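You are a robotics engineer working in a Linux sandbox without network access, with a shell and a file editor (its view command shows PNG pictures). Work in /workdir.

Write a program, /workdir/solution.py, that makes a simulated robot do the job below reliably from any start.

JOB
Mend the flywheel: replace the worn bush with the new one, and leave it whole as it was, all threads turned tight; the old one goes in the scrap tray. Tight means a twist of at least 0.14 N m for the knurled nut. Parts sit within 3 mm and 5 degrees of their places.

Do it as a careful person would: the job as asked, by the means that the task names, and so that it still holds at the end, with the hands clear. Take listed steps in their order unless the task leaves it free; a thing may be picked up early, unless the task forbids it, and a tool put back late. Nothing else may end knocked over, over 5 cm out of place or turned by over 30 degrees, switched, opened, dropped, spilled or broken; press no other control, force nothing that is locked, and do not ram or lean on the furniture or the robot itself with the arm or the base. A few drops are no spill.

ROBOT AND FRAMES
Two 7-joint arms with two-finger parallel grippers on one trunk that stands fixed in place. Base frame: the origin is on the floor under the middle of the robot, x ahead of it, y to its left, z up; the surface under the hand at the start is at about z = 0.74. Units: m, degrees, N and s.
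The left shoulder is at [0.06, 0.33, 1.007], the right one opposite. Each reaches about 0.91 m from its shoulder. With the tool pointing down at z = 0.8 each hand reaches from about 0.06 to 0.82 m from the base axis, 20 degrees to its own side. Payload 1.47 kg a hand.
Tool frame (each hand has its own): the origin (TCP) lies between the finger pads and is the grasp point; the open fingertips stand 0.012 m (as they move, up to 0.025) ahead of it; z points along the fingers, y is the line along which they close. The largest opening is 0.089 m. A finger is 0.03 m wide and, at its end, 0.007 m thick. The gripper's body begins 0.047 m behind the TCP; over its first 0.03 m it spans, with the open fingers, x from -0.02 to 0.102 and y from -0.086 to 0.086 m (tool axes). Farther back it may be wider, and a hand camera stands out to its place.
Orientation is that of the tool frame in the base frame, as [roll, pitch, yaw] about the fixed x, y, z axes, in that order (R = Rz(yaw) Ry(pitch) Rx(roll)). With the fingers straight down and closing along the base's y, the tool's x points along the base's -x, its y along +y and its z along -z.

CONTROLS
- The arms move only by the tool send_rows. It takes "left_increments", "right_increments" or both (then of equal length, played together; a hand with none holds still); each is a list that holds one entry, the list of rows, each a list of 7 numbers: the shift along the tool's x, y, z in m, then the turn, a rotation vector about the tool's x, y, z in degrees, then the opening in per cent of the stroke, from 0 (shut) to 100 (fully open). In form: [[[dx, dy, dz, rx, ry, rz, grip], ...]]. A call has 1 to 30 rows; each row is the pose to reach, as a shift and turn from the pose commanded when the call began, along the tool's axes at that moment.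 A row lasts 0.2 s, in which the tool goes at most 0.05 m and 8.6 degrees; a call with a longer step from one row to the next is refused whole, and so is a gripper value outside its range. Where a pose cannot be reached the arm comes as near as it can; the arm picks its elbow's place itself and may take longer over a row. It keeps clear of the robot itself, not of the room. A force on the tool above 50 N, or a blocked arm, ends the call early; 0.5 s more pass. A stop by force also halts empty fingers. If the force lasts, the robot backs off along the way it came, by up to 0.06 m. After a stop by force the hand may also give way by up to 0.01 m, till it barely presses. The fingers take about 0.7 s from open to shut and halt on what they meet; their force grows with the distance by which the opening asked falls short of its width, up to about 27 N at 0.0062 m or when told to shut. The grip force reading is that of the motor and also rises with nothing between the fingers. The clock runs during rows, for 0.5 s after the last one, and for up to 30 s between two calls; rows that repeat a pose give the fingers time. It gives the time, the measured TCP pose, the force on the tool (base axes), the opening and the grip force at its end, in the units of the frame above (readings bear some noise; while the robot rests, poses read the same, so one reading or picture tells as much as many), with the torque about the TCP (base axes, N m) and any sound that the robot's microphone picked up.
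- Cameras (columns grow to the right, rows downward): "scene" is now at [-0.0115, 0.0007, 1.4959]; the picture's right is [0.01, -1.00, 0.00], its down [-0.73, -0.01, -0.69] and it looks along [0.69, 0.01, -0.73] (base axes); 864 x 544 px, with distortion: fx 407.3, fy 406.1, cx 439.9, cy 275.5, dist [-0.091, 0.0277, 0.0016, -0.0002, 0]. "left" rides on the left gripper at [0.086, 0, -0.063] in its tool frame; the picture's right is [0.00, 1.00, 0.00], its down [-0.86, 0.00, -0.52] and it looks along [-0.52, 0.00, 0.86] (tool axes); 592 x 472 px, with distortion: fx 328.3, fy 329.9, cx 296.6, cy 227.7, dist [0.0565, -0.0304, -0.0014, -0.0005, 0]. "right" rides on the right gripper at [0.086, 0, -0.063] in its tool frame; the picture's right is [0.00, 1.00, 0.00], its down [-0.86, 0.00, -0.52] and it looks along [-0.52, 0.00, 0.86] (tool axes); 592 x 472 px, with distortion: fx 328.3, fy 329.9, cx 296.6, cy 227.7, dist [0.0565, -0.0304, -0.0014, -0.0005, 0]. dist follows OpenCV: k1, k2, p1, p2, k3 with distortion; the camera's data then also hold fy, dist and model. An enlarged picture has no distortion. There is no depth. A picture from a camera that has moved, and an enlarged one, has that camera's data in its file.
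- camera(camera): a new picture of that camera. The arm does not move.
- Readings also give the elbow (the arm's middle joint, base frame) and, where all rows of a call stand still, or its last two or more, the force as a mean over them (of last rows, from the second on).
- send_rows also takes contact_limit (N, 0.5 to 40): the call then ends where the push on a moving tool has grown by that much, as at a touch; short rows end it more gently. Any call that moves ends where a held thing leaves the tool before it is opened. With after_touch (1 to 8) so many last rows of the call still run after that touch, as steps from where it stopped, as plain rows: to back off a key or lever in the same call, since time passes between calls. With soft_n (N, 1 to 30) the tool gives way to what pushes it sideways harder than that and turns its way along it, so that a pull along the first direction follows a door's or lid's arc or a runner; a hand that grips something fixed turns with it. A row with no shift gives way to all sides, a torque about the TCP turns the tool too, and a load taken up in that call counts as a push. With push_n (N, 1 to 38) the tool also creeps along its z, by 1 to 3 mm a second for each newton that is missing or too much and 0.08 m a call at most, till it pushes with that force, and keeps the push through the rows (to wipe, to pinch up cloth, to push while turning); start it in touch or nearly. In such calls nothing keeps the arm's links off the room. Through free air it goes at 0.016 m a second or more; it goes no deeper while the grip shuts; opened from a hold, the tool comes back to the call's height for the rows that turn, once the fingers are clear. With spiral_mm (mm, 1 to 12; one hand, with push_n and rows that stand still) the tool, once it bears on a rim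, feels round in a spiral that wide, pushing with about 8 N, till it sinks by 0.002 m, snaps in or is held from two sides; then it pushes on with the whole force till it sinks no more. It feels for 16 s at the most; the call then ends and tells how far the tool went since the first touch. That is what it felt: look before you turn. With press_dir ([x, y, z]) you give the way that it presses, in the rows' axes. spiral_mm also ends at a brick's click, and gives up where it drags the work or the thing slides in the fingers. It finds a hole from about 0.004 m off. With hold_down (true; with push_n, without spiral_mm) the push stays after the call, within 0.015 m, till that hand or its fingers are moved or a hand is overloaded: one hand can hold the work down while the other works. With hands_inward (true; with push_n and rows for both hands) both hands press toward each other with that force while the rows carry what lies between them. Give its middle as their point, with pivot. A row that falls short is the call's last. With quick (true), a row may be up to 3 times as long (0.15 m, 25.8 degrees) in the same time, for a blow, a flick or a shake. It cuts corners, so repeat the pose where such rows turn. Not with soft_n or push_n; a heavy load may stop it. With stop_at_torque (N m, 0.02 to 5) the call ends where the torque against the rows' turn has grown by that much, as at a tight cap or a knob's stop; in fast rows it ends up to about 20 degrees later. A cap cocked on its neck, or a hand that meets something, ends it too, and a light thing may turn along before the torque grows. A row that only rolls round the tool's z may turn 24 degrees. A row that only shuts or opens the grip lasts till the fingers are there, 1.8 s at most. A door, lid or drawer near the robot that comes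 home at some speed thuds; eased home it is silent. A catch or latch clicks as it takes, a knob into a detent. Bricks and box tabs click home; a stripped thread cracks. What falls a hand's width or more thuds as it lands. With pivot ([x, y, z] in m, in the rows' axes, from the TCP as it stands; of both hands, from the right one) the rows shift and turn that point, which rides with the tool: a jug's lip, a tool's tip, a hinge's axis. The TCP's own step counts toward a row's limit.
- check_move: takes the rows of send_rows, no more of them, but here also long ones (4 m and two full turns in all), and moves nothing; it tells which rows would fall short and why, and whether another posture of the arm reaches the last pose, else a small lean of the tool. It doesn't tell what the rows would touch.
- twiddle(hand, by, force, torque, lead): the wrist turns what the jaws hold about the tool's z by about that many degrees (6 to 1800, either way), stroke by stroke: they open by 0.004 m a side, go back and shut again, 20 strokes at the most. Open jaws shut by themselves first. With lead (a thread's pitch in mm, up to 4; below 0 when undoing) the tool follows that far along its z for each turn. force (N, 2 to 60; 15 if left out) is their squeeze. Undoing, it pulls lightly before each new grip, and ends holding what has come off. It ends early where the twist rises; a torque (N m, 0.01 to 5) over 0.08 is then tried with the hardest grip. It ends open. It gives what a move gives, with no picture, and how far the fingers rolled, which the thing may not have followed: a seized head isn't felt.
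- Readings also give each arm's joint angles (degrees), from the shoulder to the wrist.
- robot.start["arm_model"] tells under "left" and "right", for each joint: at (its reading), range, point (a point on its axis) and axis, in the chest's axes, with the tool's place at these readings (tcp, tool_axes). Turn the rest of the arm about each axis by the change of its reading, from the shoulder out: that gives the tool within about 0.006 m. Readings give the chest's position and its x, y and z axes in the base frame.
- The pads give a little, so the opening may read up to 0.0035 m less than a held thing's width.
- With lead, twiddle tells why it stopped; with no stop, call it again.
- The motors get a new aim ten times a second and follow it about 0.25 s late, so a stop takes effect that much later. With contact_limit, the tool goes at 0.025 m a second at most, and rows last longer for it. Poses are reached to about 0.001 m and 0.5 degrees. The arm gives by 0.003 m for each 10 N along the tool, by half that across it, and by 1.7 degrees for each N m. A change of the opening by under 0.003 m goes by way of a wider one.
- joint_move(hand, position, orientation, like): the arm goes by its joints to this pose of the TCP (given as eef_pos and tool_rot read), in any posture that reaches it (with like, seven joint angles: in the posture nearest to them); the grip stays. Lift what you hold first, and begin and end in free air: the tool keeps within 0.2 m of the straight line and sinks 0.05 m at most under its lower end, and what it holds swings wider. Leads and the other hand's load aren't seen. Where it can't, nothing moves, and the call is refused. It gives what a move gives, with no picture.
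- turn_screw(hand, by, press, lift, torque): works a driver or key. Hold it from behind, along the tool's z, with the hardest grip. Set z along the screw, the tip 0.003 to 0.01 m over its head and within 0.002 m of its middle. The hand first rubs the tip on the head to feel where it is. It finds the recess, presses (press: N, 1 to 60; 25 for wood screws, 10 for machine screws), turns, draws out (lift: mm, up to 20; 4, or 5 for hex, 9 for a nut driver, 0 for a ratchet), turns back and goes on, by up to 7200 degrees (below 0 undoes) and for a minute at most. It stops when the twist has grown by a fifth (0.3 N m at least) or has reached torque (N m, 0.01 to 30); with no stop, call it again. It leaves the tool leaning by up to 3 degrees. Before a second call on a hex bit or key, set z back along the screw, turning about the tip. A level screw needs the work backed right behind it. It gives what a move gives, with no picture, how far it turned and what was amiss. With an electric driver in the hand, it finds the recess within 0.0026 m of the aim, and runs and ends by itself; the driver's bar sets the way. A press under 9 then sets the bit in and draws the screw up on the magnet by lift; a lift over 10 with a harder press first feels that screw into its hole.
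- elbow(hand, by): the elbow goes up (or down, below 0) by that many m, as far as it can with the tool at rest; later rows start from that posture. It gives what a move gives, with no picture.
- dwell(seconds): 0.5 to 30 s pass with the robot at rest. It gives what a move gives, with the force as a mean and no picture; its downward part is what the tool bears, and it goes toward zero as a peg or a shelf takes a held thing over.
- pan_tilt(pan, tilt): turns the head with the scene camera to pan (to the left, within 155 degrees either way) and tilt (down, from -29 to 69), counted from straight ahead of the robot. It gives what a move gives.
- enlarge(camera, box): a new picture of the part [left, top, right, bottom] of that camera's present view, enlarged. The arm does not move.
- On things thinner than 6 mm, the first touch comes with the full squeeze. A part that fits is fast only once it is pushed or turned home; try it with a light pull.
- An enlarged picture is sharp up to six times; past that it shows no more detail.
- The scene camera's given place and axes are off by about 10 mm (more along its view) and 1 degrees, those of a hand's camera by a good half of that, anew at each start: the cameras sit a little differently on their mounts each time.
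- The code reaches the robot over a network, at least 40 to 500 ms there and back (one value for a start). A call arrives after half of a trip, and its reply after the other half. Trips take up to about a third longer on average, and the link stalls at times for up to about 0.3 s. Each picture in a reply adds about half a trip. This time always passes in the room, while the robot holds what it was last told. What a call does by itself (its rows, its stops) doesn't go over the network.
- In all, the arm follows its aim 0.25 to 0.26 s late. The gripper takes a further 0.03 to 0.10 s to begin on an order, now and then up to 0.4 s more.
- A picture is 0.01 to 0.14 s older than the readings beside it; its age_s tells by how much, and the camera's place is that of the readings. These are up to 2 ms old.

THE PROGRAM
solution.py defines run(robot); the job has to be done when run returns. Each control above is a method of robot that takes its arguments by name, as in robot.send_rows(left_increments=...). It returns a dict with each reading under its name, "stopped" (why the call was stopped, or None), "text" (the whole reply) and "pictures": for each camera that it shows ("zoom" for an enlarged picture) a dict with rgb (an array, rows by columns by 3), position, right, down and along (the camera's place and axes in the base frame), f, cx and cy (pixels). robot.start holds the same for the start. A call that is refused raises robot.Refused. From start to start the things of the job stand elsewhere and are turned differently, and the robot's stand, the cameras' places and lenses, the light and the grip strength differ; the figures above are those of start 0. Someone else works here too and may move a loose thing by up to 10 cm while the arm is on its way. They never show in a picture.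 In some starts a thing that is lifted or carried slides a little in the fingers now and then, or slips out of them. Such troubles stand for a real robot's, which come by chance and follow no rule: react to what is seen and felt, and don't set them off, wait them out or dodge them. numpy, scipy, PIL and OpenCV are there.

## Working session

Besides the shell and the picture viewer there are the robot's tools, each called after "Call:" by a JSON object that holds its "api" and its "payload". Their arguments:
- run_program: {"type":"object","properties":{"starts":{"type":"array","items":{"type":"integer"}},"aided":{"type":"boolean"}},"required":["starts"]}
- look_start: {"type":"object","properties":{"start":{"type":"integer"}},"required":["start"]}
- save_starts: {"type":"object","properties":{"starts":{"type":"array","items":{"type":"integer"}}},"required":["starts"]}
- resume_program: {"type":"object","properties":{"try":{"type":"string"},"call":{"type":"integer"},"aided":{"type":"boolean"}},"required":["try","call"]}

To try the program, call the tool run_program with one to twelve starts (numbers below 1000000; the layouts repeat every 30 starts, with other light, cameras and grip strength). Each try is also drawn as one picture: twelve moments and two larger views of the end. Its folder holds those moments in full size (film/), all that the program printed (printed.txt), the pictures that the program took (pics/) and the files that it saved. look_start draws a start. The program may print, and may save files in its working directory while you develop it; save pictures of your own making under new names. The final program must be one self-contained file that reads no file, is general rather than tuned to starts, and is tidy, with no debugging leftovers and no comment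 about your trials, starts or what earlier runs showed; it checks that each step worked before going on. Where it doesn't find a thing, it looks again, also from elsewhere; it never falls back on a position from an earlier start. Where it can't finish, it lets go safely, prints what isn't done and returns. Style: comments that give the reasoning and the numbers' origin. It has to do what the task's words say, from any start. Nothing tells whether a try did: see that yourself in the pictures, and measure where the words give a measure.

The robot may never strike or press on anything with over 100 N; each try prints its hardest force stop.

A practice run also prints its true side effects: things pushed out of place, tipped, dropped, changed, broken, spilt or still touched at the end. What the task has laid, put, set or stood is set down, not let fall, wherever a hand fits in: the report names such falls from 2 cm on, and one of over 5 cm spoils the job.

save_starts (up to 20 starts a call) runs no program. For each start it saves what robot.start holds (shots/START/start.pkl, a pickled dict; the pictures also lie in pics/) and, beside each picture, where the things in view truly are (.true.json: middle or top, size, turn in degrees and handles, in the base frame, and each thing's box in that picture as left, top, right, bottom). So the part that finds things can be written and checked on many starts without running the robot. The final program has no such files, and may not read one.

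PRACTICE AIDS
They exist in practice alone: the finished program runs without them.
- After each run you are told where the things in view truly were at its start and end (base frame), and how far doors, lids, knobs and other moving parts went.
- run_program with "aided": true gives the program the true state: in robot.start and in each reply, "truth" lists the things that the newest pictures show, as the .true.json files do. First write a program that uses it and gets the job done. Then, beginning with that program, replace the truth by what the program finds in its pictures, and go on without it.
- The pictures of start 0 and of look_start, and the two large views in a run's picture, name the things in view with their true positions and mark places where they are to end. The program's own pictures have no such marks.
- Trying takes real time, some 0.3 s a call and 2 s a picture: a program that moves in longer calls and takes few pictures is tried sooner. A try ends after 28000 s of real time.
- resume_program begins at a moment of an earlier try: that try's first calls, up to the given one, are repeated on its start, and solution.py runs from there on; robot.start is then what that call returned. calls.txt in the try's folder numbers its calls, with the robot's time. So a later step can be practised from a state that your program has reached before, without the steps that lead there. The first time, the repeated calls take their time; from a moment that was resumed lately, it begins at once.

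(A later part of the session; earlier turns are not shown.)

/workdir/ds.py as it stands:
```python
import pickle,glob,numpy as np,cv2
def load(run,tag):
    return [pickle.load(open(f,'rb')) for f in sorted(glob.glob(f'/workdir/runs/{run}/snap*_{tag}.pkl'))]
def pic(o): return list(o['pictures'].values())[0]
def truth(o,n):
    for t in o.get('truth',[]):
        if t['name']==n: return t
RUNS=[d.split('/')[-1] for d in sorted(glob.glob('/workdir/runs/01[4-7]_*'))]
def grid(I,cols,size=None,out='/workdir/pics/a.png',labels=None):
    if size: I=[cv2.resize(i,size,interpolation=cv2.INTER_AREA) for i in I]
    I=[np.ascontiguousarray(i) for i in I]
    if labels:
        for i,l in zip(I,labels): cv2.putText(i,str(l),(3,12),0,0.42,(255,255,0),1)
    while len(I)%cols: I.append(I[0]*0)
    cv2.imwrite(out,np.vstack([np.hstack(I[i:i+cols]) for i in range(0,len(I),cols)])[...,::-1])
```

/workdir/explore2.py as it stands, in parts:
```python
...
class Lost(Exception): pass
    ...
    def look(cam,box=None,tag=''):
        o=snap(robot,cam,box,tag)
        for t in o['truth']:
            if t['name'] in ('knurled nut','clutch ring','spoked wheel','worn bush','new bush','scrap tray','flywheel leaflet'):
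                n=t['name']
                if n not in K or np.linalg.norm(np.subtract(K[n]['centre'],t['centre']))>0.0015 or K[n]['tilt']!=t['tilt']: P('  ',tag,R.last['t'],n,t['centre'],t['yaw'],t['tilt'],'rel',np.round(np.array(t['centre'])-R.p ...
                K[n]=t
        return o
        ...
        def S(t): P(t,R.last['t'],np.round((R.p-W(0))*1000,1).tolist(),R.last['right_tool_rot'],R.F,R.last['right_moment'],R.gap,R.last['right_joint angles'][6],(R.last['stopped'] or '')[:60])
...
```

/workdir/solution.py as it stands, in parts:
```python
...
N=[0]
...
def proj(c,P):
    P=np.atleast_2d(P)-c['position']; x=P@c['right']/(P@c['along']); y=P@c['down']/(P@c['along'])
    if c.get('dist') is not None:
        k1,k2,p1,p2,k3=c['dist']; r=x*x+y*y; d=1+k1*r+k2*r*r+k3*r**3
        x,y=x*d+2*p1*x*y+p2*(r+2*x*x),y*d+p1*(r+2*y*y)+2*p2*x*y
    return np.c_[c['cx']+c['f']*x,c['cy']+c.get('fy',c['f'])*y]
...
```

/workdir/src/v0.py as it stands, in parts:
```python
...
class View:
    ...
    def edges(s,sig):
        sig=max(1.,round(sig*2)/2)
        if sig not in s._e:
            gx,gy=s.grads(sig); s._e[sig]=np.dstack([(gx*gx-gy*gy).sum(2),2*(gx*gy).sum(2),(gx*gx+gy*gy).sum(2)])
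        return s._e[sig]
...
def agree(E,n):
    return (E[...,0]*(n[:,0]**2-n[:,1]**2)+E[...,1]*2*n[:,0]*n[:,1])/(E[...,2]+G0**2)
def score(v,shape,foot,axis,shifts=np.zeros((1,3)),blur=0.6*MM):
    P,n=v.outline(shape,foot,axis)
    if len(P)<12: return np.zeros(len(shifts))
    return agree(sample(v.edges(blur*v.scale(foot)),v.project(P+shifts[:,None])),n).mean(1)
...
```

View /workdir/pics/layouts.png

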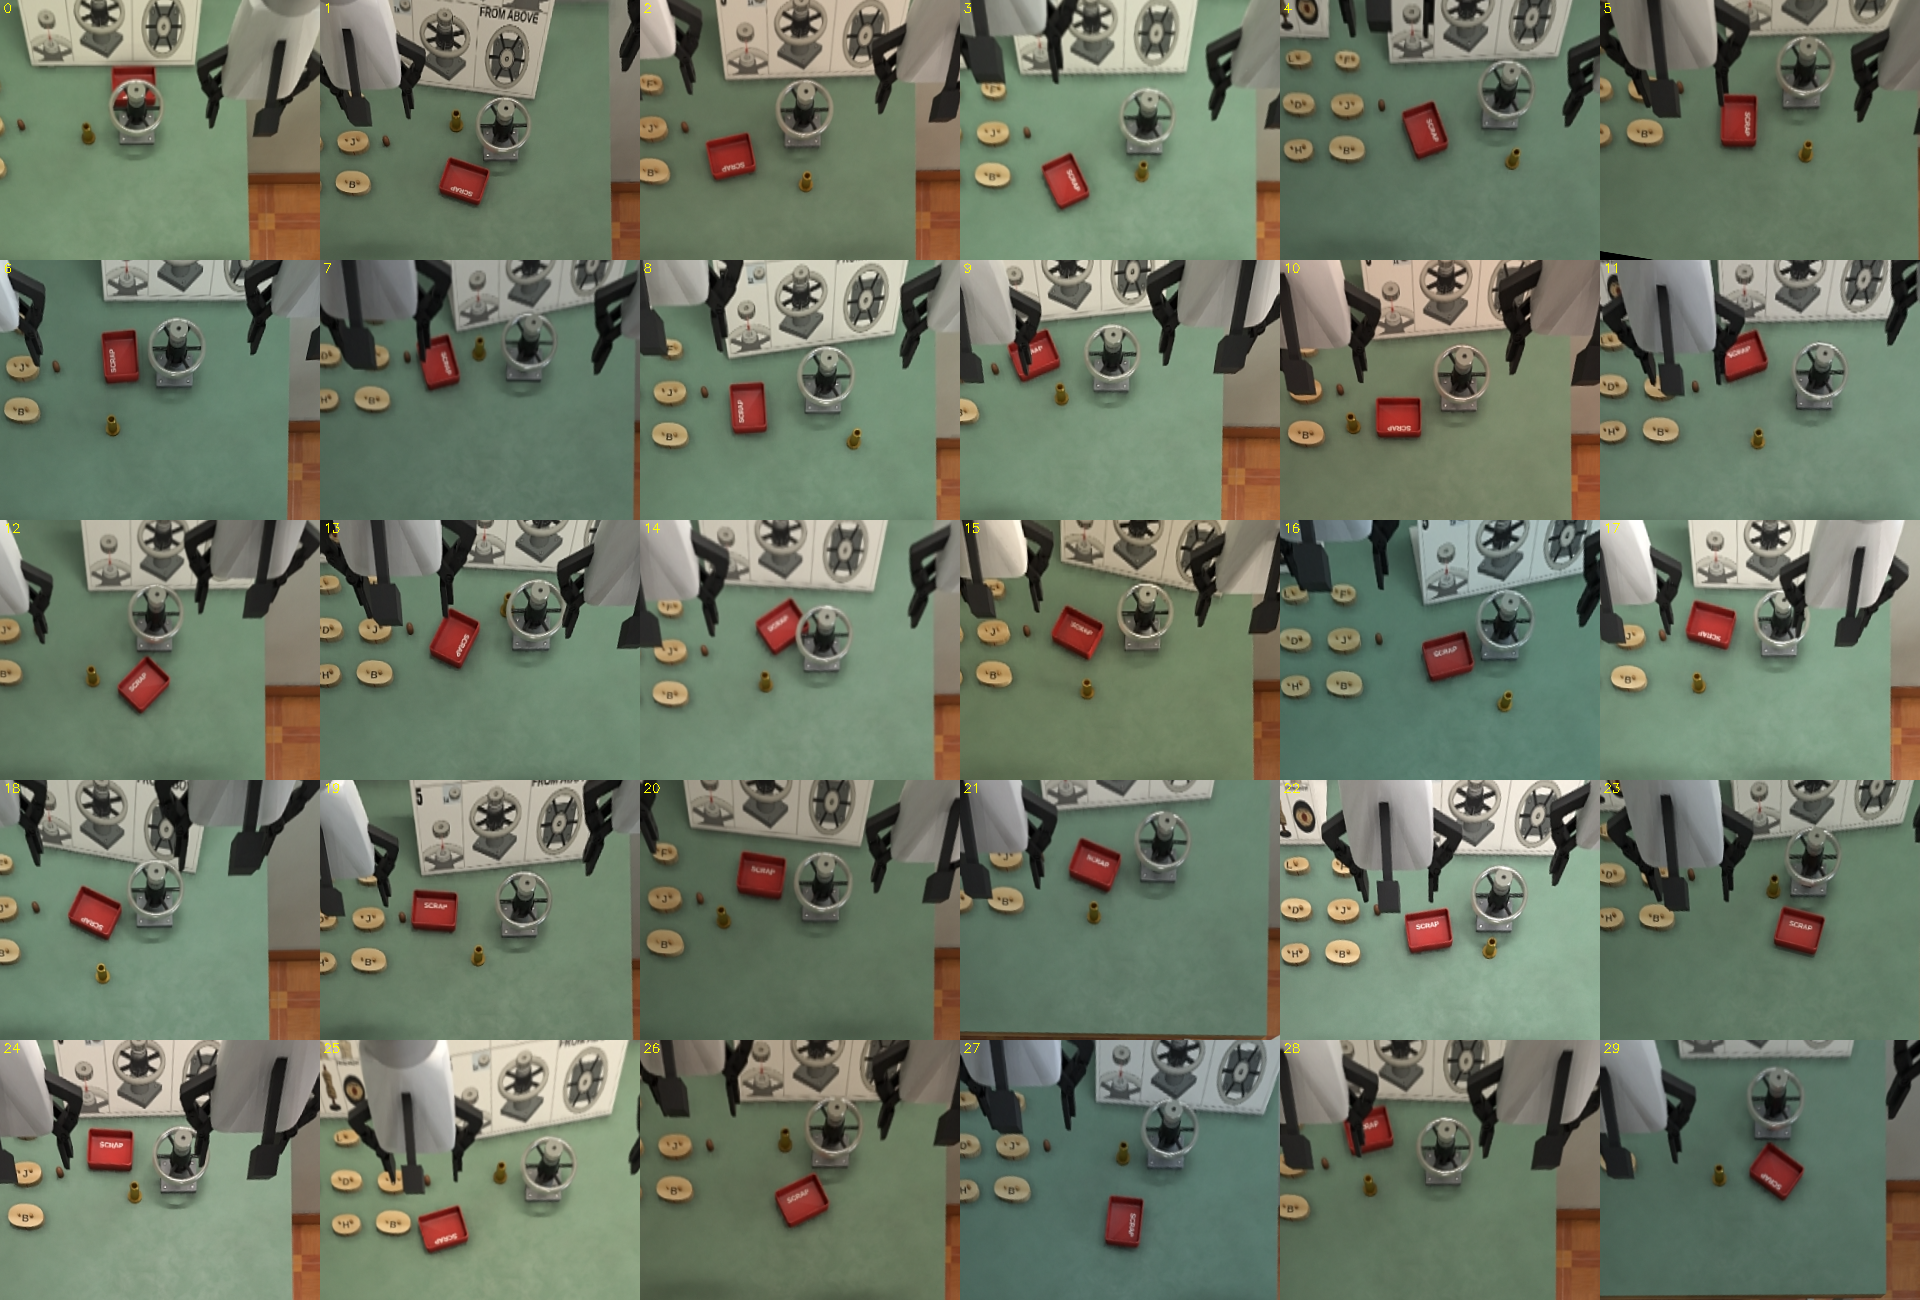

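View /workdir/pics/a.png

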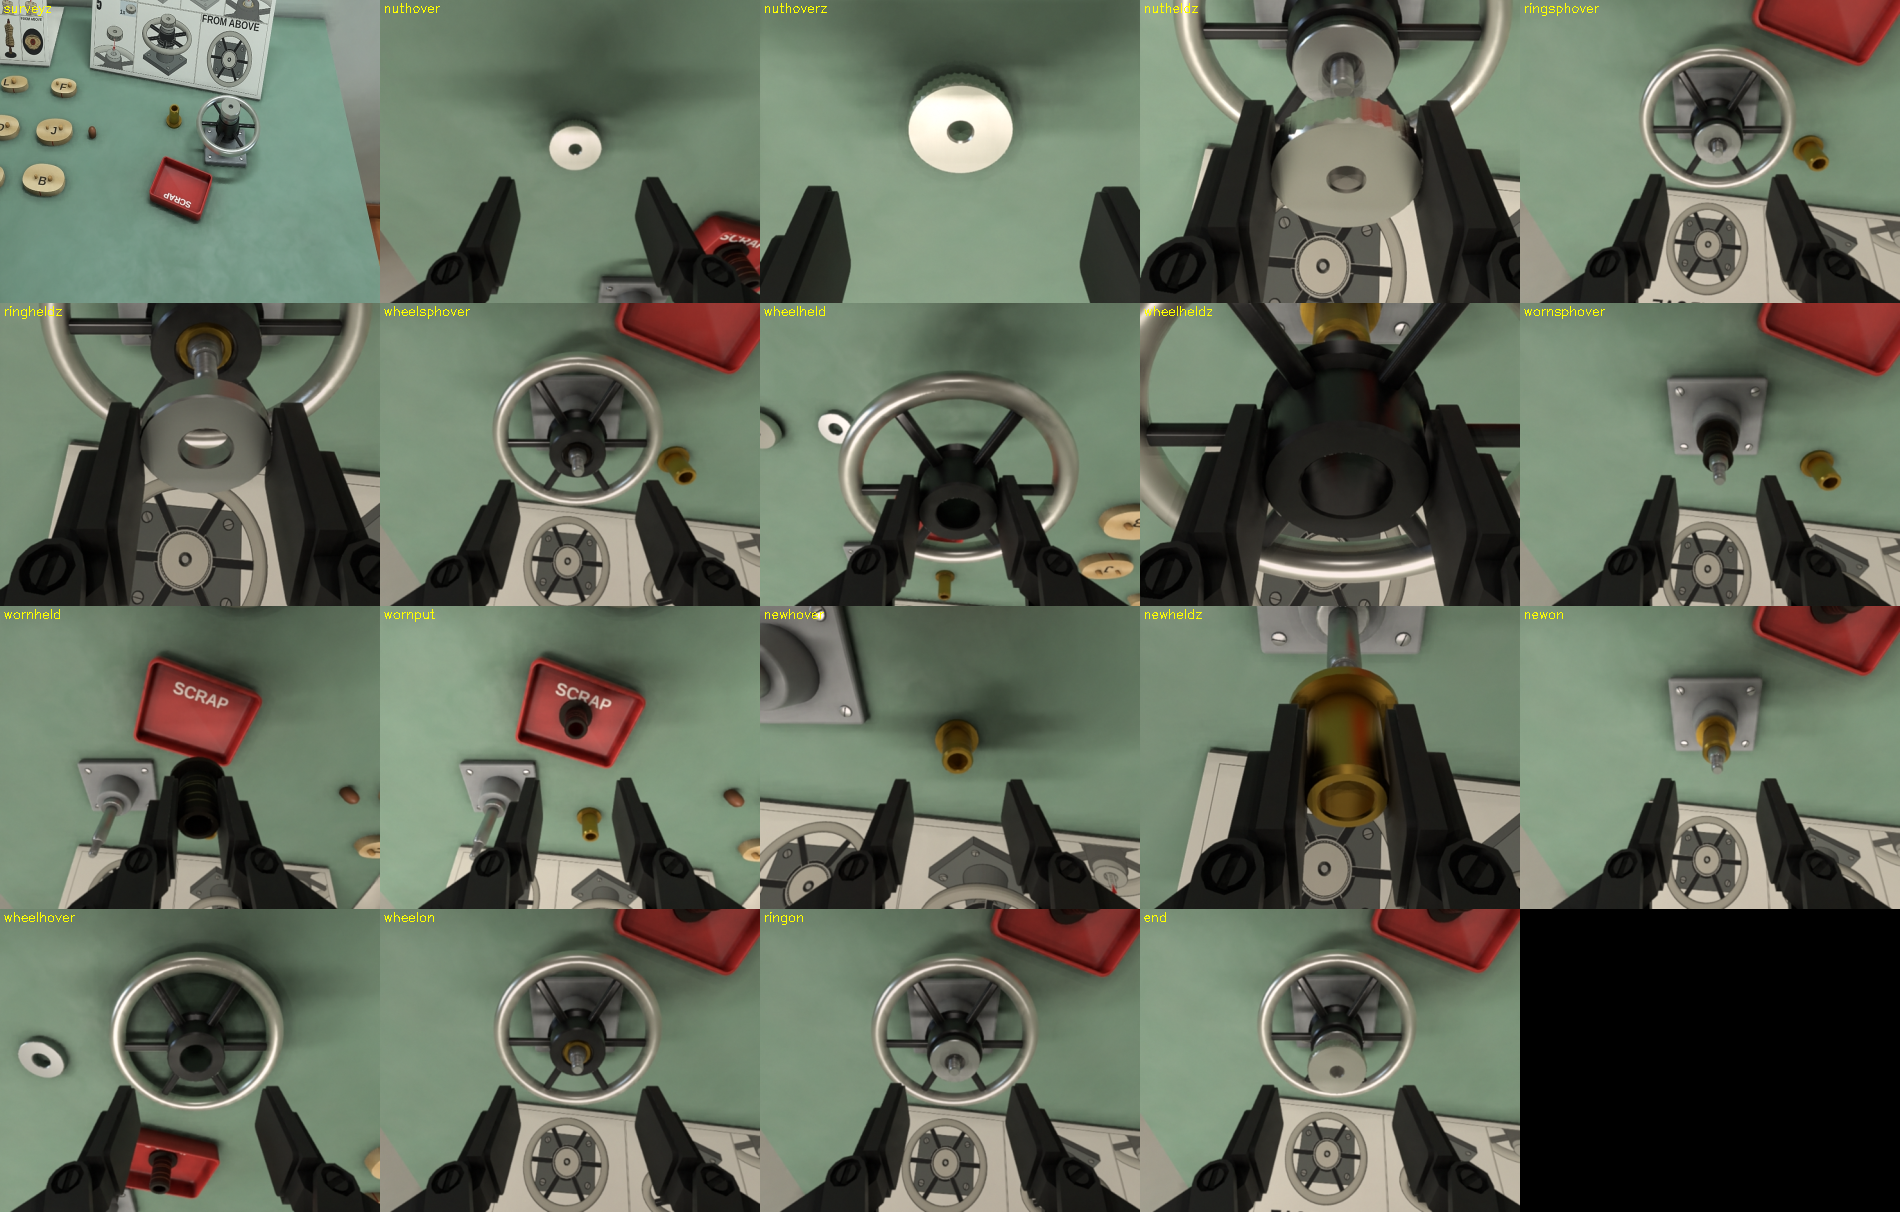

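```bash
cd /workdir && cat > src/a_geometry.py <<'E'
"""Replace the flywheel's worn bush, with the right arm.

On the spindle sit, from below: bush, spoked wheel, clutch ring, knurled nut.
The upper three are taken off and parked on bare bench, the worn bush is stood
in the scrap tray, and the stack is built up again on the new bush.

The head camera tells roughly where things are. The hand camera, calibrated on
the flywheel itself, places each part by fitting its outline to the picture's
edges. Heights and the nut's twist are felt. Units: m, degrees, N.
"""
import itertools

import cv2
import numpy as np
from scipy.spatial.transform import Rotation

MM = 0.001
X, Y, UP = np.eye(3)


class Setback(Exception):
    """A step did not work, but may after a fresh look."""


class GiveUp(Exception):
    """The job cannot be finished."""


# ------------------------------------------------------------------ geometry

def unit(v):
    return v / np.maximum(np.linalg.norm(v, axis=-1, keepdims=True), 1e-12)


def apart(a, b):
    """Distance as seen from above."""
    return np.linalg.norm(a[..., :2] - b[..., :2], axis=-1)


def turn(axis, degrees=1.0):
    return Rotation.from_rotvec(np.radians(degrees) * axis).as_matrix()


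def turn_vector(R):
    return np.degrees(Rotation.from_matrix(R).as_rotvec())


def angle(a, b):
    return np.degrees(np.arccos(np.clip(a @ b, -1, 1)))


def swing(a, b):
    """The shortest turn that takes direction a to b."""
    return turn(unit(np.cross(a, b) + 1e-9 * Y), angle(a, b))


def heading(v):
    return np.degrees(np.arctan2(v[1], v[0]))


def circle(radius, height, count):
    t = np.linspace(0, 2 * np.pi, count, endpoint=False)
    return np.c_[radius * np.cos(t), radius * np.sin(t), np.full(count, height)]


def lattice(step, *reach):
    """Grid points within the given reach of the origin along x, y and z."""
    ticks = [np.arange(-round(r / step), round(r / step) + 1) * step for r in reach]
    return np.stack(np.meshgrid(*ticks, indexing="ij"), -1).reshape(-1, 3)


class Pose:
    """A frame: its origin p, and its axes as the columns of R."""

    def __init__(self, p=(0, 0, 0), R=np.eye(3)):
        self.p, self.R = np.array(p, float), R
        self.axis = R[:, 2]

    def __matmul__(self, other):
        return Pose(self.apply(other.p), self.R @ other.R)

    def apply(self, points):
        return points @ self.R.T + self.p

    def inverse(self):
        return Pose(-self.p @ self.R, self.R.T)

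    def moved(self, shift, by=np.eye(3)):
        """Shifted, and turned about its own origin."""
        return Pose(self.p + shift, by @ self.R)


class Shape:
    """A turned part, in mm, with its foot at the origin and its axis along z.

    tubes: its body, as (radius, from height, to height); bore: the hole's radius;
    edges: the circles that show in a picture, as (radius, height);
    spoked: the height of the wheel's spokes and rim, if it has them.
    """

    SPOKE = np.array([3.2, 27, 52]) * MM    # own radius; free length from, to
    RIM = np.array([60, 7]) * MM            # radius of its middle line; own radius

    def __init__(self, tubes, bore, edges, spoked=0):
        self.tubes, self.edges = np.array(tubes) * MM, np.array(edges) * MM
        self.bore, self.spoked = bore * MM, spoked * MM
        self.height = self.tubes[:, 2].max()
        rings = [(r, h) for r, *ends in self.tubes for h in ends]
        if spoked:
            rings += [(r, self.spoked + h) for r in (0.045, self.RIM.sum())
                      for h in (-self.RIM[1], self.RIM[1])]
        self.radius = max(r for r, _ in rings)
        self.hull = np.vstack([circle(r, h, 16) for r, h in rings])

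    def outline(self, eye, with_rim):
        """Edge points, 2 mm apart, that can be seen from eye, and their tangents."""
        step = 2 * MM
        points = [circle(r, h, max(20, int(2 * np.pi * r / step))) for r, h in self.edges]
        tangents = [unit(np.cross(UP, p)) for p in points]
        rods = [(r, np.arange(low + step / 2, high, step)[:, None] * UP, UP)
                for r, low, high in self.tubes]
        if self.spoked:
            lengths = np.arange(*self.SPOKE[1:], step)[:, None]
            rods += [(self.SPOKE[0], lengths * way + self.spoked * UP, way)
                     for way in circle(1, 0, 6)]
            if with_rim:
                line = circle(self.RIM[0], self.spoked, 60)
                rods.append((self.RIM[1], line, unit(np.cross(UP, line))))
        for radius, line, way in rods:
            # A round rod shows the two lines where the sight grazes it.
            sight = eye - line
            sight -= np.sum(sight * way, 1, keepdims=True) * way
            k = radius / np.maximum(np.linalg.norm(sight, axis=1, keepdims=True), radius)
            aside = np.sqrt(1 - k * k) * np.cross(way, unit(sight))
            for side in (-1, 1):
                points.append(line + radius * (k * unit(sight) + side * aside))
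                tangents.append(np.broadcast_to(side * way, line.shape))
        self.label = np.concatenate([np.full(len(p), i) for i, p in enumerate(points)])  #DEV
        points, tangents = np.vstack(points), np.vstack(tangents)
        # A point is hidden where its line of sight passes through the body.
        ray = points + np.geomspace(1.5 * MM, 0.07, 28)[:, None, None] * unit(eye - points)
        r, h = np.hypot(ray[..., 0], ray[..., 1]), ray[..., 2]
        inside = np.zeros(h.shape, bool)
        for radius, low, high in self.tubes:
            inside |= (r > self.bore) & (r < radius - 0.2 * MM) & (h > low) & (h < high)
        if self.spoked:
            inside |= np.hypot(r - self.RIM[0], h - self.spoked) < self.RIM[1] - 0.3 * MM
        seen = ~inside.any(0)
        self.label = self.label[seen]  #DEV
        return points[seen], tangents[seen]


# Sizes as measured on the parts; a chamfer makes a face smaller than its tube.
NUT = Shape([(9, 0, 6), (19.8, 6, 16)], 4.8, [(19.1, 16), (5, 16), (19.7, 6), (8.7, 0), (5, 0)])
RING = Shape([(18, 0, 8)], 7.1, [(17.6, 8), (7.4, 8), (17.6, 0), (7.4, 0)])
BUSH = Shape([(17.5, 0, 4), (11, 4, 35)], 7.1, [(17.5, 0), (17.5, 4), (9.6, 35), (7.4, 35), (7.4, 0)])
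WHEEL = Shape([(26, 0, 3), (21.5, 3, 32)], 12.3, [(20.6, 32), (12, 32), (26, 0), (26, 3)], 13)
# The whole flywheel, from the bench up: hub, ring and nut.
FLYWHEEL = Shape([(21.7, 51, 80), (18, 80, 88), (19.8, 94, 104)], 0, [(19.1, 104), (5, 104)], 61)
E
cat > src/b_vision.py <<'E'


# -------------------------------------------------------------------- vision

def fingertip(gap):
    """How far the fingertips stand ahead of the TCP; they swing on an arc."""
    return np.interp(gap / MM, [20, 36, 44, 55, 70, 89], [25, 24.4, 23.8, 21.9, 18.7, 12.4]) * MM


def sample(image, pixels):
    pixels = pixels.astype(np.float32)
    return cv2.remap(image, pixels[..., 0], pixels[..., 1], cv2.INTER_LINEAR)


def edge_field(rgb, blur):
    """Per pixel, an edge's energy times cos and sin of twice its angle, and the energy.

    Shiny parts may be lighter or darker than what is behind them, so only an
    edge's direction counts, not its sign. The root evens out the grain.
    """
    image = cv2.GaussianBlur(np.sqrt(rgb.astype(np.float32) + 4), (0, 0), blur)
    gx, gy = (cv2.Sobel(image, -1, *way) * (blur / 8) for way in ((1, 0), (0, 1)))
    return np.dstack([(gx * gx - gy * gy).sum(2), (2 * gx * gy).sum(2), (gx * gx + gy * gy).sum(2)])


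GRAIN = 0.25 ** 2       # edges of less energy than this are the camera's grain


def doubled(normals):
    nx, ny = normals.T
    return np.c_[nx * nx - ny * ny, 2 * nx * ny]


def agreement(field, normals):
    """1 on a clear edge with the expected normal, 0 on none, -1 on one across it."""
    return np.sum(field[..., :2] * doubled(normals), -1) / (field[..., 2] + GRAIN)


class View:
    """A picture with its camera and, for the hand camera, the fingers in front of it."""

    def __init__(self, picture, mount_error=Pose(), tool=None, gap=None):
        self.rgb, self.tool, self.gap = picture["rgb"], tool, gap
        axes = np.column_stack([picture[k] for k in ("right", "down", "along")])
        self.given = Pose(picture["position"], axes)
        self.camera = self.given @ mount_error
        self.focal = np.array([picture["f"], picture.get("fy", picture["f"])])
        self.centre = np.array([picture["cx"], picture["cy"]])
        self.distortion = picture.get("dist", np.zeros(5))
        self.size = np.array(self.rgb.shape[1::-1])
        self.fields = {}

    def project(self, points):
        q = self.camera.inverse().apply(points)
        depth = np.maximum(q[..., 2], MM)
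        x, y = q[..., 0] / depth, q[..., 1] / depth
        k1, k2, p1, p2, _ = self.distortion
        r2 = np.minimum(x * x + y * y, 2)
        radial = 1 + k1 * r2 + k2 * r2 * r2
        return self.centre + self.focal * np.stack(
            [x * radial + 2 * p1 * x * y + p2 * (r2 + 2 * x * x),
             y * radial + 2 * p2 * x * y + p1 * (r2 + 2 * y * y)], -1)

    def scale(self, point):
        """Pixels per metre at that point."""
        return self.focal[0] / max((point - self.camera.p) @ self.camera.axis, 0.05)

    def sees(self, points):
        pixels = self.project(points)
        seen = np.all((pixels > 2) & (pixels < self.size - 3), -1)
        if self.tool is not None:
            # Each finger hides what lies behind two boxes: its pad and its knuckle.
            start = self.tool.inverse().apply(points)
            sight = self.tool.inverse().apply(self.camera.p) - start + 1e-9
            face, tip = self.gap / 2, fingertip(self.gap)
            boxes = np.array([[[-0.016, face - 0.3 * MM, -0.1], [0.016, face + 0.009, tip + MM]],
                              [[-0.017, face + MM, -0.1], [0.017, face + 0.03, tip - 0.035]]])
            for corners in (*boxes, *(boxes * [1, -1, 1])):
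                a, b = ((corner - start) / sight for corner in corners)
                seen &= np.maximum(np.minimum(a, b).max(-1), 0) > np.maximum(a, b).min(-1)
        return seen

    def field(self, blur):
        blur = max(1.0, round(2 * blur) / 2)
        if blur not in self.fields:
            self.fields[blur] = edge_field(self.rgb, blur)
        return self.fields[blur]

    def outline(self, shape, pose, with_rim=True):
        """The shape's edge points in view, and their normals in the picture."""
        points, tangents = shape.outline(pose.inverse().apply(self.camera.p), with_rim)
        seen = self.sees(pose.apply(points))
        self.label = shape.label[seen]  #DEV
        points, ahead = pose.apply(points[seen]), pose.apply((points + 0.1 * MM * tangents)[seen])
        return points, unit(self.project(ahead) - self.project(points))[:, ::-1] * [1, -1]

    def scores(self, shape, pose, shifts=np.zeros((1, 3)), blur=0.6 * MM):
        """For each shift, about the share of the outline that lies on edges."""
        points, normals = self.outline(shape, pose)
        if len(points) < 20:
            return np.zeros(len(shifts))
        field = self.field(blur * self.scale(pose.p))
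        return agreement(sample(field, self.project(points + shifts[:, None])), normals).mean(1)

    def match(self, shape, pose, reach):
        """Pair each outline point with the best edge within reach along its normal.

        Gives the points, and a function that tells for such points how far off
        their edges they are, in weighted pixels. The wheel's rim is left out: it
        mirrors the bench, which blurs its true border.
        """
        points, normals = self.outline(shape, pose, with_rim=False)
        if not len(points):
            return points, lambda moved: np.zeros(0)
        scale, pixels = self.scale(points.mean(0)), self.project(points)
        span = max(2.0, reach * scale)
        steps = np.linspace(-span, span, 21)
        field = sample(self.field(0.3 * MM * scale), pixels + steps[:, None, None] * normals)
        slope = np.sqrt(np.maximum(field[..., 2] + np.sum(field[..., :2] * doubled(normals), -1), 0))
        before, here, after = slope[:-2], slope[1:-1], slope[2:]
        trust = (((here > before) & (here >= after)) * np.exp(-(steps[1:-1, None] / span) ** 2)
                 * np.maximum(agreement(field, normals)[1:-1], 0))
        best = (trust * np.sqrt(here)).argmax(0), np.arange(len(points))
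        # A parabola through the three samples puts the edge between them.
        between = (before - after)[best] / np.minimum(2 * (before - 2 * here + after)[best], -1e-9)
        found = pixels + (steps[best[0] + 1] + np.clip(between, -1, 1) * span / 10)[:, None] * normals
        weight = np.sqrt(trust[best]) / max(1.0, 0.3 * MM * scale)
        self.off, self.trust = np.sum((found - pixels) * normals, 1) / scale, trust[best]  #DEV
        return points, lambda moved: np.sum((self.project(moved) - found) * normals, 1) * weight


def settle(misfit, x, leeway, tolerance=0.5):
    """One Gauss-Newton step on misfit(x), with x expected within its leeway of zero.

    Misfits over the tolerance count less and less: they are glints and shadows.
    """
    r = misfit(x)
    J = np.column_stack([(misfit(x + 0.05 * e) - r) / 0.05 for e in np.eye(len(x))])
    pull, step = np.asarray(leeway, float) ** -2, np.zeros(len(x))
    for _ in range(10):
        weighted = J.T / (tolerance ** 2 + (r + J @ step) ** 2)
        step = -np.linalg.solve(weighted @ J + np.diag(pull), weighted @ r + pull * x)
    return x + step


def fit(views, shape, guess, leeway, axes=np.eye(3), reaches=(2, 1.2, 0.8)):
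    """Draw a pose onto the edges, and give it with its score.

    leeway: how far it may shift (mm) along and turn (degrees) about the axes.
    """
    def pose_at(x):
        return guess.moved(axes @ x[:3] * MM, turn(axes @ x[3:]))

    def misfit(x):
        change = pose_at(x) @ undo
        return np.concatenate([off(change.apply(points)) for points, off in pairs])

    x = np.zeros(6)
    for reach in reaches:
        pairs = [view.match(shape, pose_at(x), reach * MM) for view in views]
        undo = pose_at(x).inverse()
        x = settle(misfit, x, leeway)
    return pose_at(x), np.mean([view.scores(shape, pose_at(x))[0] for view in views])


def best_of(results):
    return max(results, key=lambda result: result[1])


def locate(view, shape, guesses, shifts, leeway, axes=np.eye(3)):
    """Try each guess at each shift, and fit the best three of them."""
    tried = []
    for guess in guesses:
        scores = view.scores(shape, guess, shifts, 0.8 * MM)
        tried.append((guess.moved(shifts[scores.argmax()]), scores.max()))
    tried.sort(key=lambda result: -result[1])
    return best_of(fit([view], shape, guess, leeway, axes) for guess, _ in tried[:3])


def spins(shape, pose):
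    """The pose in every turn about its axis that looks different."""
    return [pose @ Pose(R=turn(UP, a)) for a in (range(-30, 30, 5) if shape.spoked else [0])]


def calibrate(views, seen_at, bench):
    """Find the hand camera's mount error and the flywheel's pose, so that all views agree.

    seen_at: where each view by itself shows the flywheel. The unknowns are the
    mount's shift and turn, the spindle's x and y, the spokes' heading, and the
    shift of the wheel, which has play while the nut is centred by its thread.
    """
    first = Pose([*seen_at[-1].p[:2], bench], turn(UP, heading(seen_at[-1].R[:, 0])))

    def unpack(x):
        return Pose(x[:3] * MM, turn(x[3:6])), first.moved(np.r_[x[6:8], 0] * MM, turn(UP, x[8]))

    def misfit(x):
        mount_error, flywheel = unpack(x)
        offs = []
        for view, pose, (points, off) in zip(views, seen_at, pairs):
            view.camera = view.given @ mount_error
            own = pose.inverse().apply(points)
            offs.append(off(flywheel.apply(own) + (own[:, 2:] < 0.08) * x[9:] * MM))
        return np.concatenate(offs)

    x = np.zeros(12)
    for _ in range(3):
        pairs = [view.match(FLYWHEEL, pose, MM) for view, pose in zip(views, seen_at)]
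        for tolerance in (5, 0.5):
            x = settle(misfit, x, [20] * 3 + [2] * 3 + [30, 30, 10, 1, 1, 0.3], tolerance)
        misfit(x)
        seen_at = [unpack(x)[1]] * len(views)
    calibrate.x = x  #DEV
    return unpack(x)
E
cat > build.sh <<'E'
#!/bin/bash
# build.sh [dev]  -> m.py (importable, with DEV lines) and solution.py
cd /workdir; cat src/[a-e]_*.py > m.py
if [ "$1" = dev ]; then cat m.py src/z_dev.py ${2:-/dev/null} > solution.py; elif [ "$1" = final ]; then grep -v '#DEV' m.py > solution.py; fi
E
chmod +x build.sh; ./build.sh
cat > tc.py <<'E'
from m import *; from ds import *
import json,sys
np.set_printoptions(precision=2,suppress=True,linewidth=200)
CAM=np.array([0.086,0,-0.063]); MOUNT=[None]
def mk(o,gap,fix=Pose()):
    p=pic(o); Rc=np.column_stack([p['right'],p['down'],p['along']]); R=Rc@MOUNT[0].T
    return View(p,fix,Pose(p['position']-R@CAM,R),gap)
def setrun(run):
    j=json.load(open(f'runs/{run}/pics/000_right.json')); Rc=np.column_stack([j['right'],j['down'],j['along']]); MOUNT[0]=np.diag([-1.,1,-1])@Rc
class Stat:
    def __init__(s): s.d=[]
    def add(s,v,shape,pose):
        P,_=v.match(shape,pose,1.0*MM); d=unit((v.camera.p-pose.p)*[1,1,0]); c=unit((P-pose.p)*[1,1,0])@d
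        s.d.append(np.c_[v.label,v.off/MM,v.trust,c])
    def show(s,name):
        D=np.vstack(s.d); print(name)
        for l in np.unique(D[:,0]):
            out=[]
            for lo,hi in((.5,1.1),(-.5,.5),(-1.1,-.5)):
                k=(D[:,0]==l)&(D[:,3]>lo)&(D[:,3]<=hi); g=k&(D[:,2]>.25)
                out.append('%5.2f±%.2f t%.2f n%3d'%(np.median(D[g,1]),D[g,1].std(),D[k,2].mean(),k.sum()/len(s.d)) if g.sum()>5 else ' '*21)
            print('  ',int(l),' | '.join(out))
if __name__=='__main__':
    C={}; S=Stat()
    for run in RUNS:
        setrun(run); O=load(run,'cal'); w=np.array(truth(O[0],'knurled nut')['centre']); V=[mk(o,0.089) for o in O]
        g=Pose([*w[:2],.74],turn(UP,30))
        seen=[locate(v,FLYWHEEL,[g],lattice(1.5*MM,.015,.015,.012),[9,9,9,1,1,2])[0] for v in V]
        fix,fw=calibrate(V,seen,0.74); C[run]=(fix.p,fix.R,fw.p,fw.R); print(run,calibrate.x[[0,1,2,3,4,5,9,10,11]],(fw.p-g.p)[:2]*1000,round(heading(fw.R[:,0]),2),round(np.mean([v.scores(FLYWHEEL,fw)[0] for v in V]),2))
        for v in V: S.add(v,FLYWHEEL,fw)
    S.show('fly'); pickle.dump(C,open('cal2.pkl','wb'))
E
time OMP_NUM_THREADS=1 python tc.py; python - <<'E'
import sys; sys.path.insert(0,'/workdir')
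from ds import *
o=load('017_start31','survey')[0]
for t in o['truth']:
    if 'fly' in t['name'] or 'tray' in t['name'] or 'nut' in t['name']: print(t)
E
```

```text
014_start29 [ 0.14 -1.58  9.06 -0.23 -0.1   0.28  0.1   0.06 -0.32] [0.19 0.48] 30.11 0.62
015_start5 [ 0.11 -2.99  6.32 -0.55  0.18 -0.13  0.03 -0.03 -0.31] [0.18 0.56] 29.92 0.62
016_start12 [ 0.13  2.11  0.72  0.4   0.05  0.13  0.12 -0.08 -0.52] [ 0.13 -0.17] 29.89 0.61
016_start15 [-6.57 -3.24 -4.52  0.75  0.27 -0.48  0.01 -0.07 -0.43] [-0.09  0.16] 30.13 0.65
016_start19 [-0.81 -1.78  1.13  0.14 -0.29  0.17  0.06 -0.05 -0.28] [-0.13  0.55] 30.02 0.61
016_start23 [-8.46  2.19 10.86  0.07  0.47  0.07 -0.    0.03 -0.38] [-0.04  0.32] 29.98 0.62
016_start26 [-2.4  -0.91  0.8  -0.33  0.23 -0.35 -0.01 -0.09 -0.26] [ 0.43 -0.16] 30.12 0.64
016_start4 [-3.33  3.04 -4.06  0.22 -0.08 -0.47  0.    0.1  -0.26] [0.32 0.69] 30.02 0.62
017_start16 [-5.42  4.79 -2.29 -0.6   0.35 -0.2  -0.04 -0.04 -0.31] [0.38 0.27] 29.94 0.64
017_start22 [ 3.38  4.85 -7.65 -0.1  -0.11 -0.18 -0.05  0.08 -0.3 ] [0.18 0.41] 30.05 0.63
017_start25 [-1.08 -5.16 -2.12 -0.39  0.   -0.33  0.04  0.01 -0.38] [-0.46  0.69] 30.17 0.6
017_start27 [ 4.71 -2.01 -0.31 -0.33  0.08 -0.23  0.02  0.01 -0.36] [0.56 0.16] 30.03 0.65
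017_start3 [ 1.63  3.37  6.26 -0.54  0.72  0.42 -0.05 -0.08 -0.39] [-0.34 -0.01] 29.95 0.63
017_start31 [-3.18  2.37  0.79 -0.45 -0.4   0.02  0.02 -0.02 -0.32] [0.13 0.11] 29.91 0.63
017_start32 [-2.    5.2   0.28  0.06  0.19  0.96  0.04  0.05 -0.27] [0.42 0.  ] 30.03 0.63
017_start34 [-7.6   2.39 -6.98 -0.51  0.29  0.27 -0.02 -0.1  -0.45] [-0.04  0.45] 29.99 0.66
017_start43 [-4.06 -6.87  4.5   0.03  0.19 -0.05  0.05 -0.01 -0.41] [0.43 0.61] 30.04 0.63
017_start48 [ 4.09  1.93 18.3  -0.11  0.27  0.23 -0.05 -0.01 -0.4 ] [-0.59  0.1 ] 30.09 0.64
017_start59 [ 3.52  0.92 -0.58 -0.85  0.04  0.34  0.02 -0.1  -0.42] [0.12 0.07] 29.91 0.62
017_start8 [ 6.19 -4.1   5.74 -0.35  0.18 -0.18 -0.01 -0.06 -0.44] [ 0.35 -0.01] 29.98 0.63
fly
   0 -0.03±0.38 t0.64 n 19 | -0.01±0.37 t0.67 n 19 |  0.01±0.32 t0.72 n 18
   1  0.15±0.29 t0.87 n  6 |  0.39±0.34 t0.66 n  6 |  0.46±0.34 t0.57 n  5
   2                       | -0.09±0.49 t0.48 n 14 |                      
   3                       | -0.14±0.45 t0.52 n 14 |                      
   4                       |  0.03±0.26 t0.75 n  2 |                      
   5                       |  0.01±0.27 t0.78 n  2 |                      
   6                       | -0.09±0.53 t0.54 n  5 |                      
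   7                       | -0.10±0.51 t0.61 n  4 |                      
   8 -0.09±0.22 t0.88 n  5 | -0.13±0.16 t0.95 n  1 | -0.19±0.30 t0.63 n  1
   9 -0.16±0.23 t0.82 n  3 |  0.16±0.51 t0.71 n  2 |  0.26±0.12 t0.71 n  1
   10 -0.04±0.27 t0.76 n  4 | -0.02±0.31 t0.90 n  7 | -0.16±0.14 t0.95 n  1
   11  0.01±0.35 t0.76 n  2 |  0.08±0.26 t0.90 n  8 |  0.12±0.17 t0.90 n  1
   12 -0.18±0.50 t0.53 n  6 |  0.05±0.30 t0.89 n  3 |  0.09±0.19 t0.64 n  0
   13 -0.04±0.32 t0.77 n  8 |  0.19±0.20 t0.90 n  1 |  0.01±0.24 t0.68 n  0
   14 -0.01±0.23 t0.82 n  5 |  0.30±0.17 t0.89 n  1 |  0.08±0.18 t0.88 n  2
   15 -0.12±0.24 t0.84 n  7 | -0.10±0.17 t0.95 n  2 |  0.00±0.19 t0.69 n  0
   16  0.16±0.15 t0.92 n  1 |  0.01±0.24 t0.94 n  7 |  0.25±0.17 t0.76 n  1
   17 -0.15±0.13 t0.87 n  1 | -0.07±0.27 t0.92 n  8 | -0.11±0.16 t0.22 n  0
   18 -0.16±0.19 t0.86 n  2 | -0.03±0.20 t0.93 n  3 | -0.15±0.17 t0.54 n  0
   19 -0.01±0.18 t0.88 n  2 | -0.20±0.15 t0.92 n  1 | -0.01±0.31 t0.81 n  3
{'name': 'knurled nut', 'centre': [0.617, -0.103, 0.836], 'size': [0.04, 0.04, 0.016], 'yaw': -90.0, 'tilt': 0, 'foot_top_z': [0.828, 0.844]}
real	0m48.215s
user	0m42.647s
sys	0m6.758s
```

```bash
cd /workdir && python - <<'E'
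import re
s=open('src/b_vision.py').read()
s=s.replace("""mount's shift and turn, the spindle's x and y, the spokes' heading, and the
    shift of the wheel, which has play while the nut is centred by its thread.
""","""mount's shift (mm) and turn, the spindle's x and y, and the spokes' heading.
""")
s=s.replace("""            own = pose.inverse().apply(points)
            offs.append(off(flywheel.apply(own) + (own[:, 2:] < 0.08) * x[9:] * MM))
""","""            offs.append(off((flywheel @ pose.inverse()).apply(points)))
""").replace("x = np.zeros(12)","x = np.zeros(9)").replace("[30, 30, 10, 1, 1, 0.3]","[30, 30, 10]")
open('src/b_vision.py','w').write(s)
s=open('src/a_geometry.py').read()
s=s.replace("(26, 3)], 13)","(26, 3)], 12.7)").replace("(5, 104)], 61)","(5.3, 104)], 60.7)").replace("(5, 16)","(5.3, 16)")
open('src/a_geometry.py','w').write(s)
s=open('tc.py').read().replace("calibrate.x[[0,1,2,3,4,5,9,10,11]]","calibrate.x[:6]"); open('tc.py','w').write(s)
E
./build.sh; OMP_NUM_THREADS=1 python tc.py | sed -n '21,25p'
cat > t5.py <<'E'
from tc import *
C=pickle.load(open('cal2.pkl','rb'))
for tag,n,S,gap,w,tz in [('nut','knurled nut',NUT,.065,.040,.027),('ring','clutch ring',RING,.06,.036,.0255),('new','new bush',BUSH,.05,.022,.038),('wheel','spoked wheel',WHEEL,.065,.0427,.041)]:
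    A=Stat();B=Stat(); E=[];H=[]
    for run in RUNS:
        setrun(run); fix=Pose(*C[run][:2]); O=load(run,tag+'hoverz')
        if not O or not truth(O[-1],n): continue
        v=mk(O[-1],gap,fix); g=Pose([*truth(O[-1],n)['centre'][:2],.74],turn(UP,30))
        p,q=fit([v],S,g,[9,9,.01,.01,.01,3]); A.add(v,S,p); E.append([*(p.p-g.p)[:2]*1000,q])
        O=load(run,tag+'heldz')[-2:]; row=[]
        for o in O:
            v=mk(o,w,fix); g=Pose(v.tool.apply(np.array([0,0,tz])),turn(UP,30))
            p,q=locate(v,S,[g],lattice(MM,.005,0,.005),[9,.5,9,.5,9,3]); B.add(v,S,p); h=v.tool.inverse()@p
            row+=[*(h.p-[0,0,tz])*1000,np.degrees(h.axis[0]),q]
        if len(row)==10: H.append(row)
    print(tag,'bench mean',np.mean(E,0),'sd',np.std(E,0),'min',np.min(E,0)[2]); 
    if tag!='wheel': A.show('bench'); B.show('hand')
    H=np.array(H); print('median',np.median(H,0),'\nmad',1.5*np.median(abs(H-np.median(H,0)),0),'\ndiff',np.median(H[:,5:]-H[:,:5],0),1.5*np.median(abs(H[:,5:]-H[:,:5]),0))
E
OMP_NUM_THREADS=1 python t5.py
```

```text
fly
   0 -0.03±0.38 t0.65 n 19 | -0.01±0.37 t0.67 n 19 | -0.01±0.32 t0.72 n 18
   1  0.47±0.28 t0.75 n  6 |  0.68±0.31 t0.48 n  6 |  0.64±0.30 t0.44 n  5
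   2                       | -0.10±0.49 t0.48 n 14 |                      
   3                       | -0.14±0.44 t0.52 n 14 |                      
nut bench mean [-0.02  0.26  0.9 ] sd [0.41 0.36 0.01] min 0.883764942192034
bench
   0  0.00±0.14 t0.93 n 20 |  0.09±0.05 t0.97 n 20 |  0.13±0.05 t0.95 n 20
   1  0.28±0.06 t0.91 n  6 |  0.35±0.07 t0.76 n  7 |  0.35±0.06 t0.55 n  6
   2  0.40±0.15 t0.64 n 20 |  0.07±0.18 t0.55 n  7 |                      
   4                       |                       |  0.08±0.41 t0.50 n  2
   7                       | -0.02±0.45 t0.66 n  5 |                      
   8                       |  0.80±0.39 t0.29 n  5 |                      
hand
   0 -0.10±0.11 t0.62 n 20 | -0.02±0.13 t0.84 n 19 |  0.01±0.08 t0.85 n 19
   1  0.16±0.07 t0.95 n  6 |  0.32±0.16 t0.79 n  7 |  0.23±0.05 t0.91 n  6
   2  0.24±0.20 t0.73 n 20 | -0.06±0.21 t0.70 n  7 |                      
   7                       | -0.15±0.43 t0.77 n  5 |                      
   8                       | -0.18±0.32 t0.85 n  5 |                      
median [-1.67  0.08  0.72  0.15  0.77 -1.44  0.02  0.8   0.12  0.68] 
mad [1.68 0.18 1.09 0.3  0.04 1.81 0.13 1.15 0.18 0.03] 
diff [-0.07 -0.04  0.06  0.04 -0.08] [0.23 0.06 0.15 0.23 0.13]
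ring bench mean [-0.07  0.2   0.86] sd [0.47 0.3  0.02] min 0.8192728493272085
bench
   0 -0.32±0.27 t0.87 n 18 |  0.07±0.12 t0.96 n 18 |  0.01±0.07 t0.97 n 18
   1  0.13±0.08 t0.97 n  7 |  0.05±0.23 t0.92 n  7 | -0.07±0.44 t0.76 n  7
   2 -0.16±0.40 t0.60 n 18 | -0.42±0.18 t0.32 n  1 |                      
   3                       |                       | -0.09±0.42 t0.68 n  7
   4                       |  0.54±0.27 t0.66 n  4 |                      
   5                       |  0.69±0.19 t0.59 n  4 |                      
hand
   0  0.02±0.33 t0.74 n 18 |  0.08±0.15 t0.85 n 17 |  0.03±0.08 t0.87 n 18
   1 -0.06±0.19 t0.71 n  7 | -0.12±0.11 t0.91 n  7 | -0.11±0.05 t0.95 n  7
   2 -0.07±0.14 t0.86 n 18 | -0.26±0.15 t0.77 n  2 |                      
   3                       |                       | -0.09±0.10 t0.91 n  7
   4                       |  0.22±0.37 t0.63 n  2 |                      
   5                       |  0.48±0.51 t0.56 n  3 |                      
median [-0.12  0.12  1.4   0.14  0.77 -0.09  0.13  1.37 -0.01  0.63] 
mad [0.77 0.17 2.   0.53 0.05 1.07 0.19 1.69 0.71 0.05] 
diff [ 0.14  0.02 -0.08 -0.11 -0.12] [0.31 0.04 0.28 0.61 0.18]
new bench mean [-0.02  0.18  0.89] sd [0.43 0.32 0.02] min 0.8420600245975386
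bench
   0  0.11±0.20 t0.87 n 18 |  0.29±0.26 t0.80 n  8 |                      
   1 -0.01±0.05 t0.93 n 18 |  0.03±0.05 t0.96 n 18 |  0.03±0.07 t0.75 n  4
   2 -0.22±0.05 t0.71 n 10 | -0.19±0.17 t0.81 n 10 |  0.01±0.06 t0.93 n 10
   3 -0.02±0.08 t0.97 n  7 |  0.03±0.31 t0.72 n  7 |  0.05±0.07 t0.58 n  7
   5                       |  0.05±0.04 t0.96 n  2 |                      
   6                       |  0.05±0.05 t0.93 n  2 |                      
   7                       |  0.12±0.26 t0.82 n 15 |                      
   8                       |  0.10±0.14 t0.86 n 15 |                      
hand
   0  0.01±0.03 t0.97 n 17 |  0.11±0.29 t0.84 n  2 |                      
   1 -0.00±0.09 t0.91 n 16 | -0.07±0.16 t0.90 n  0 |                      
   2 -0.08±0.10 t0.79 n 10 | -0.15±0.16 t0.78 n 10 | -0.01±0.07 t0.94 n  9
   3  0.11±0.06 t0.96 n  8 |  0.41±0.35 t0.66 n  7 |  0.05±0.03 t0.96 n  7
   6                       |                       |                      
   7                       | -0.09±0.11 t0.93 n  3 |                      
   8                       | -0.04±0.21 t0.88 n  6 |                      
median [-0.39  0.15  0.62  0.62  0.89 -0.36  0.16  0.47  0.68  0.86] 
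mad [0.97 0.13 1.19 0.16 0.02 1.   0.18 1.4  0.11 0.02] 
diff [ 0.04  0.01 -0.05  0.07 -0.03] [0.06 0.03 0.08 0.12 0.05]
wheel bench mean [0.2  0.17 0.59] sd [0.39 0.5  0.02] min 0.5590909951993372
median [-2.88  0.16  2.8   0.2   0.6  -2.62  0.18  2.52  0.12  0.58] 
mad [0.98 0.16 1.38 0.44 0.03 1.05 0.14 1.3  0.3  0.02] 
diff [ 0.28 -0.   -0.18 -0.2  -0.03] [0.57 0.06 0.31 0.39 0.05]
```

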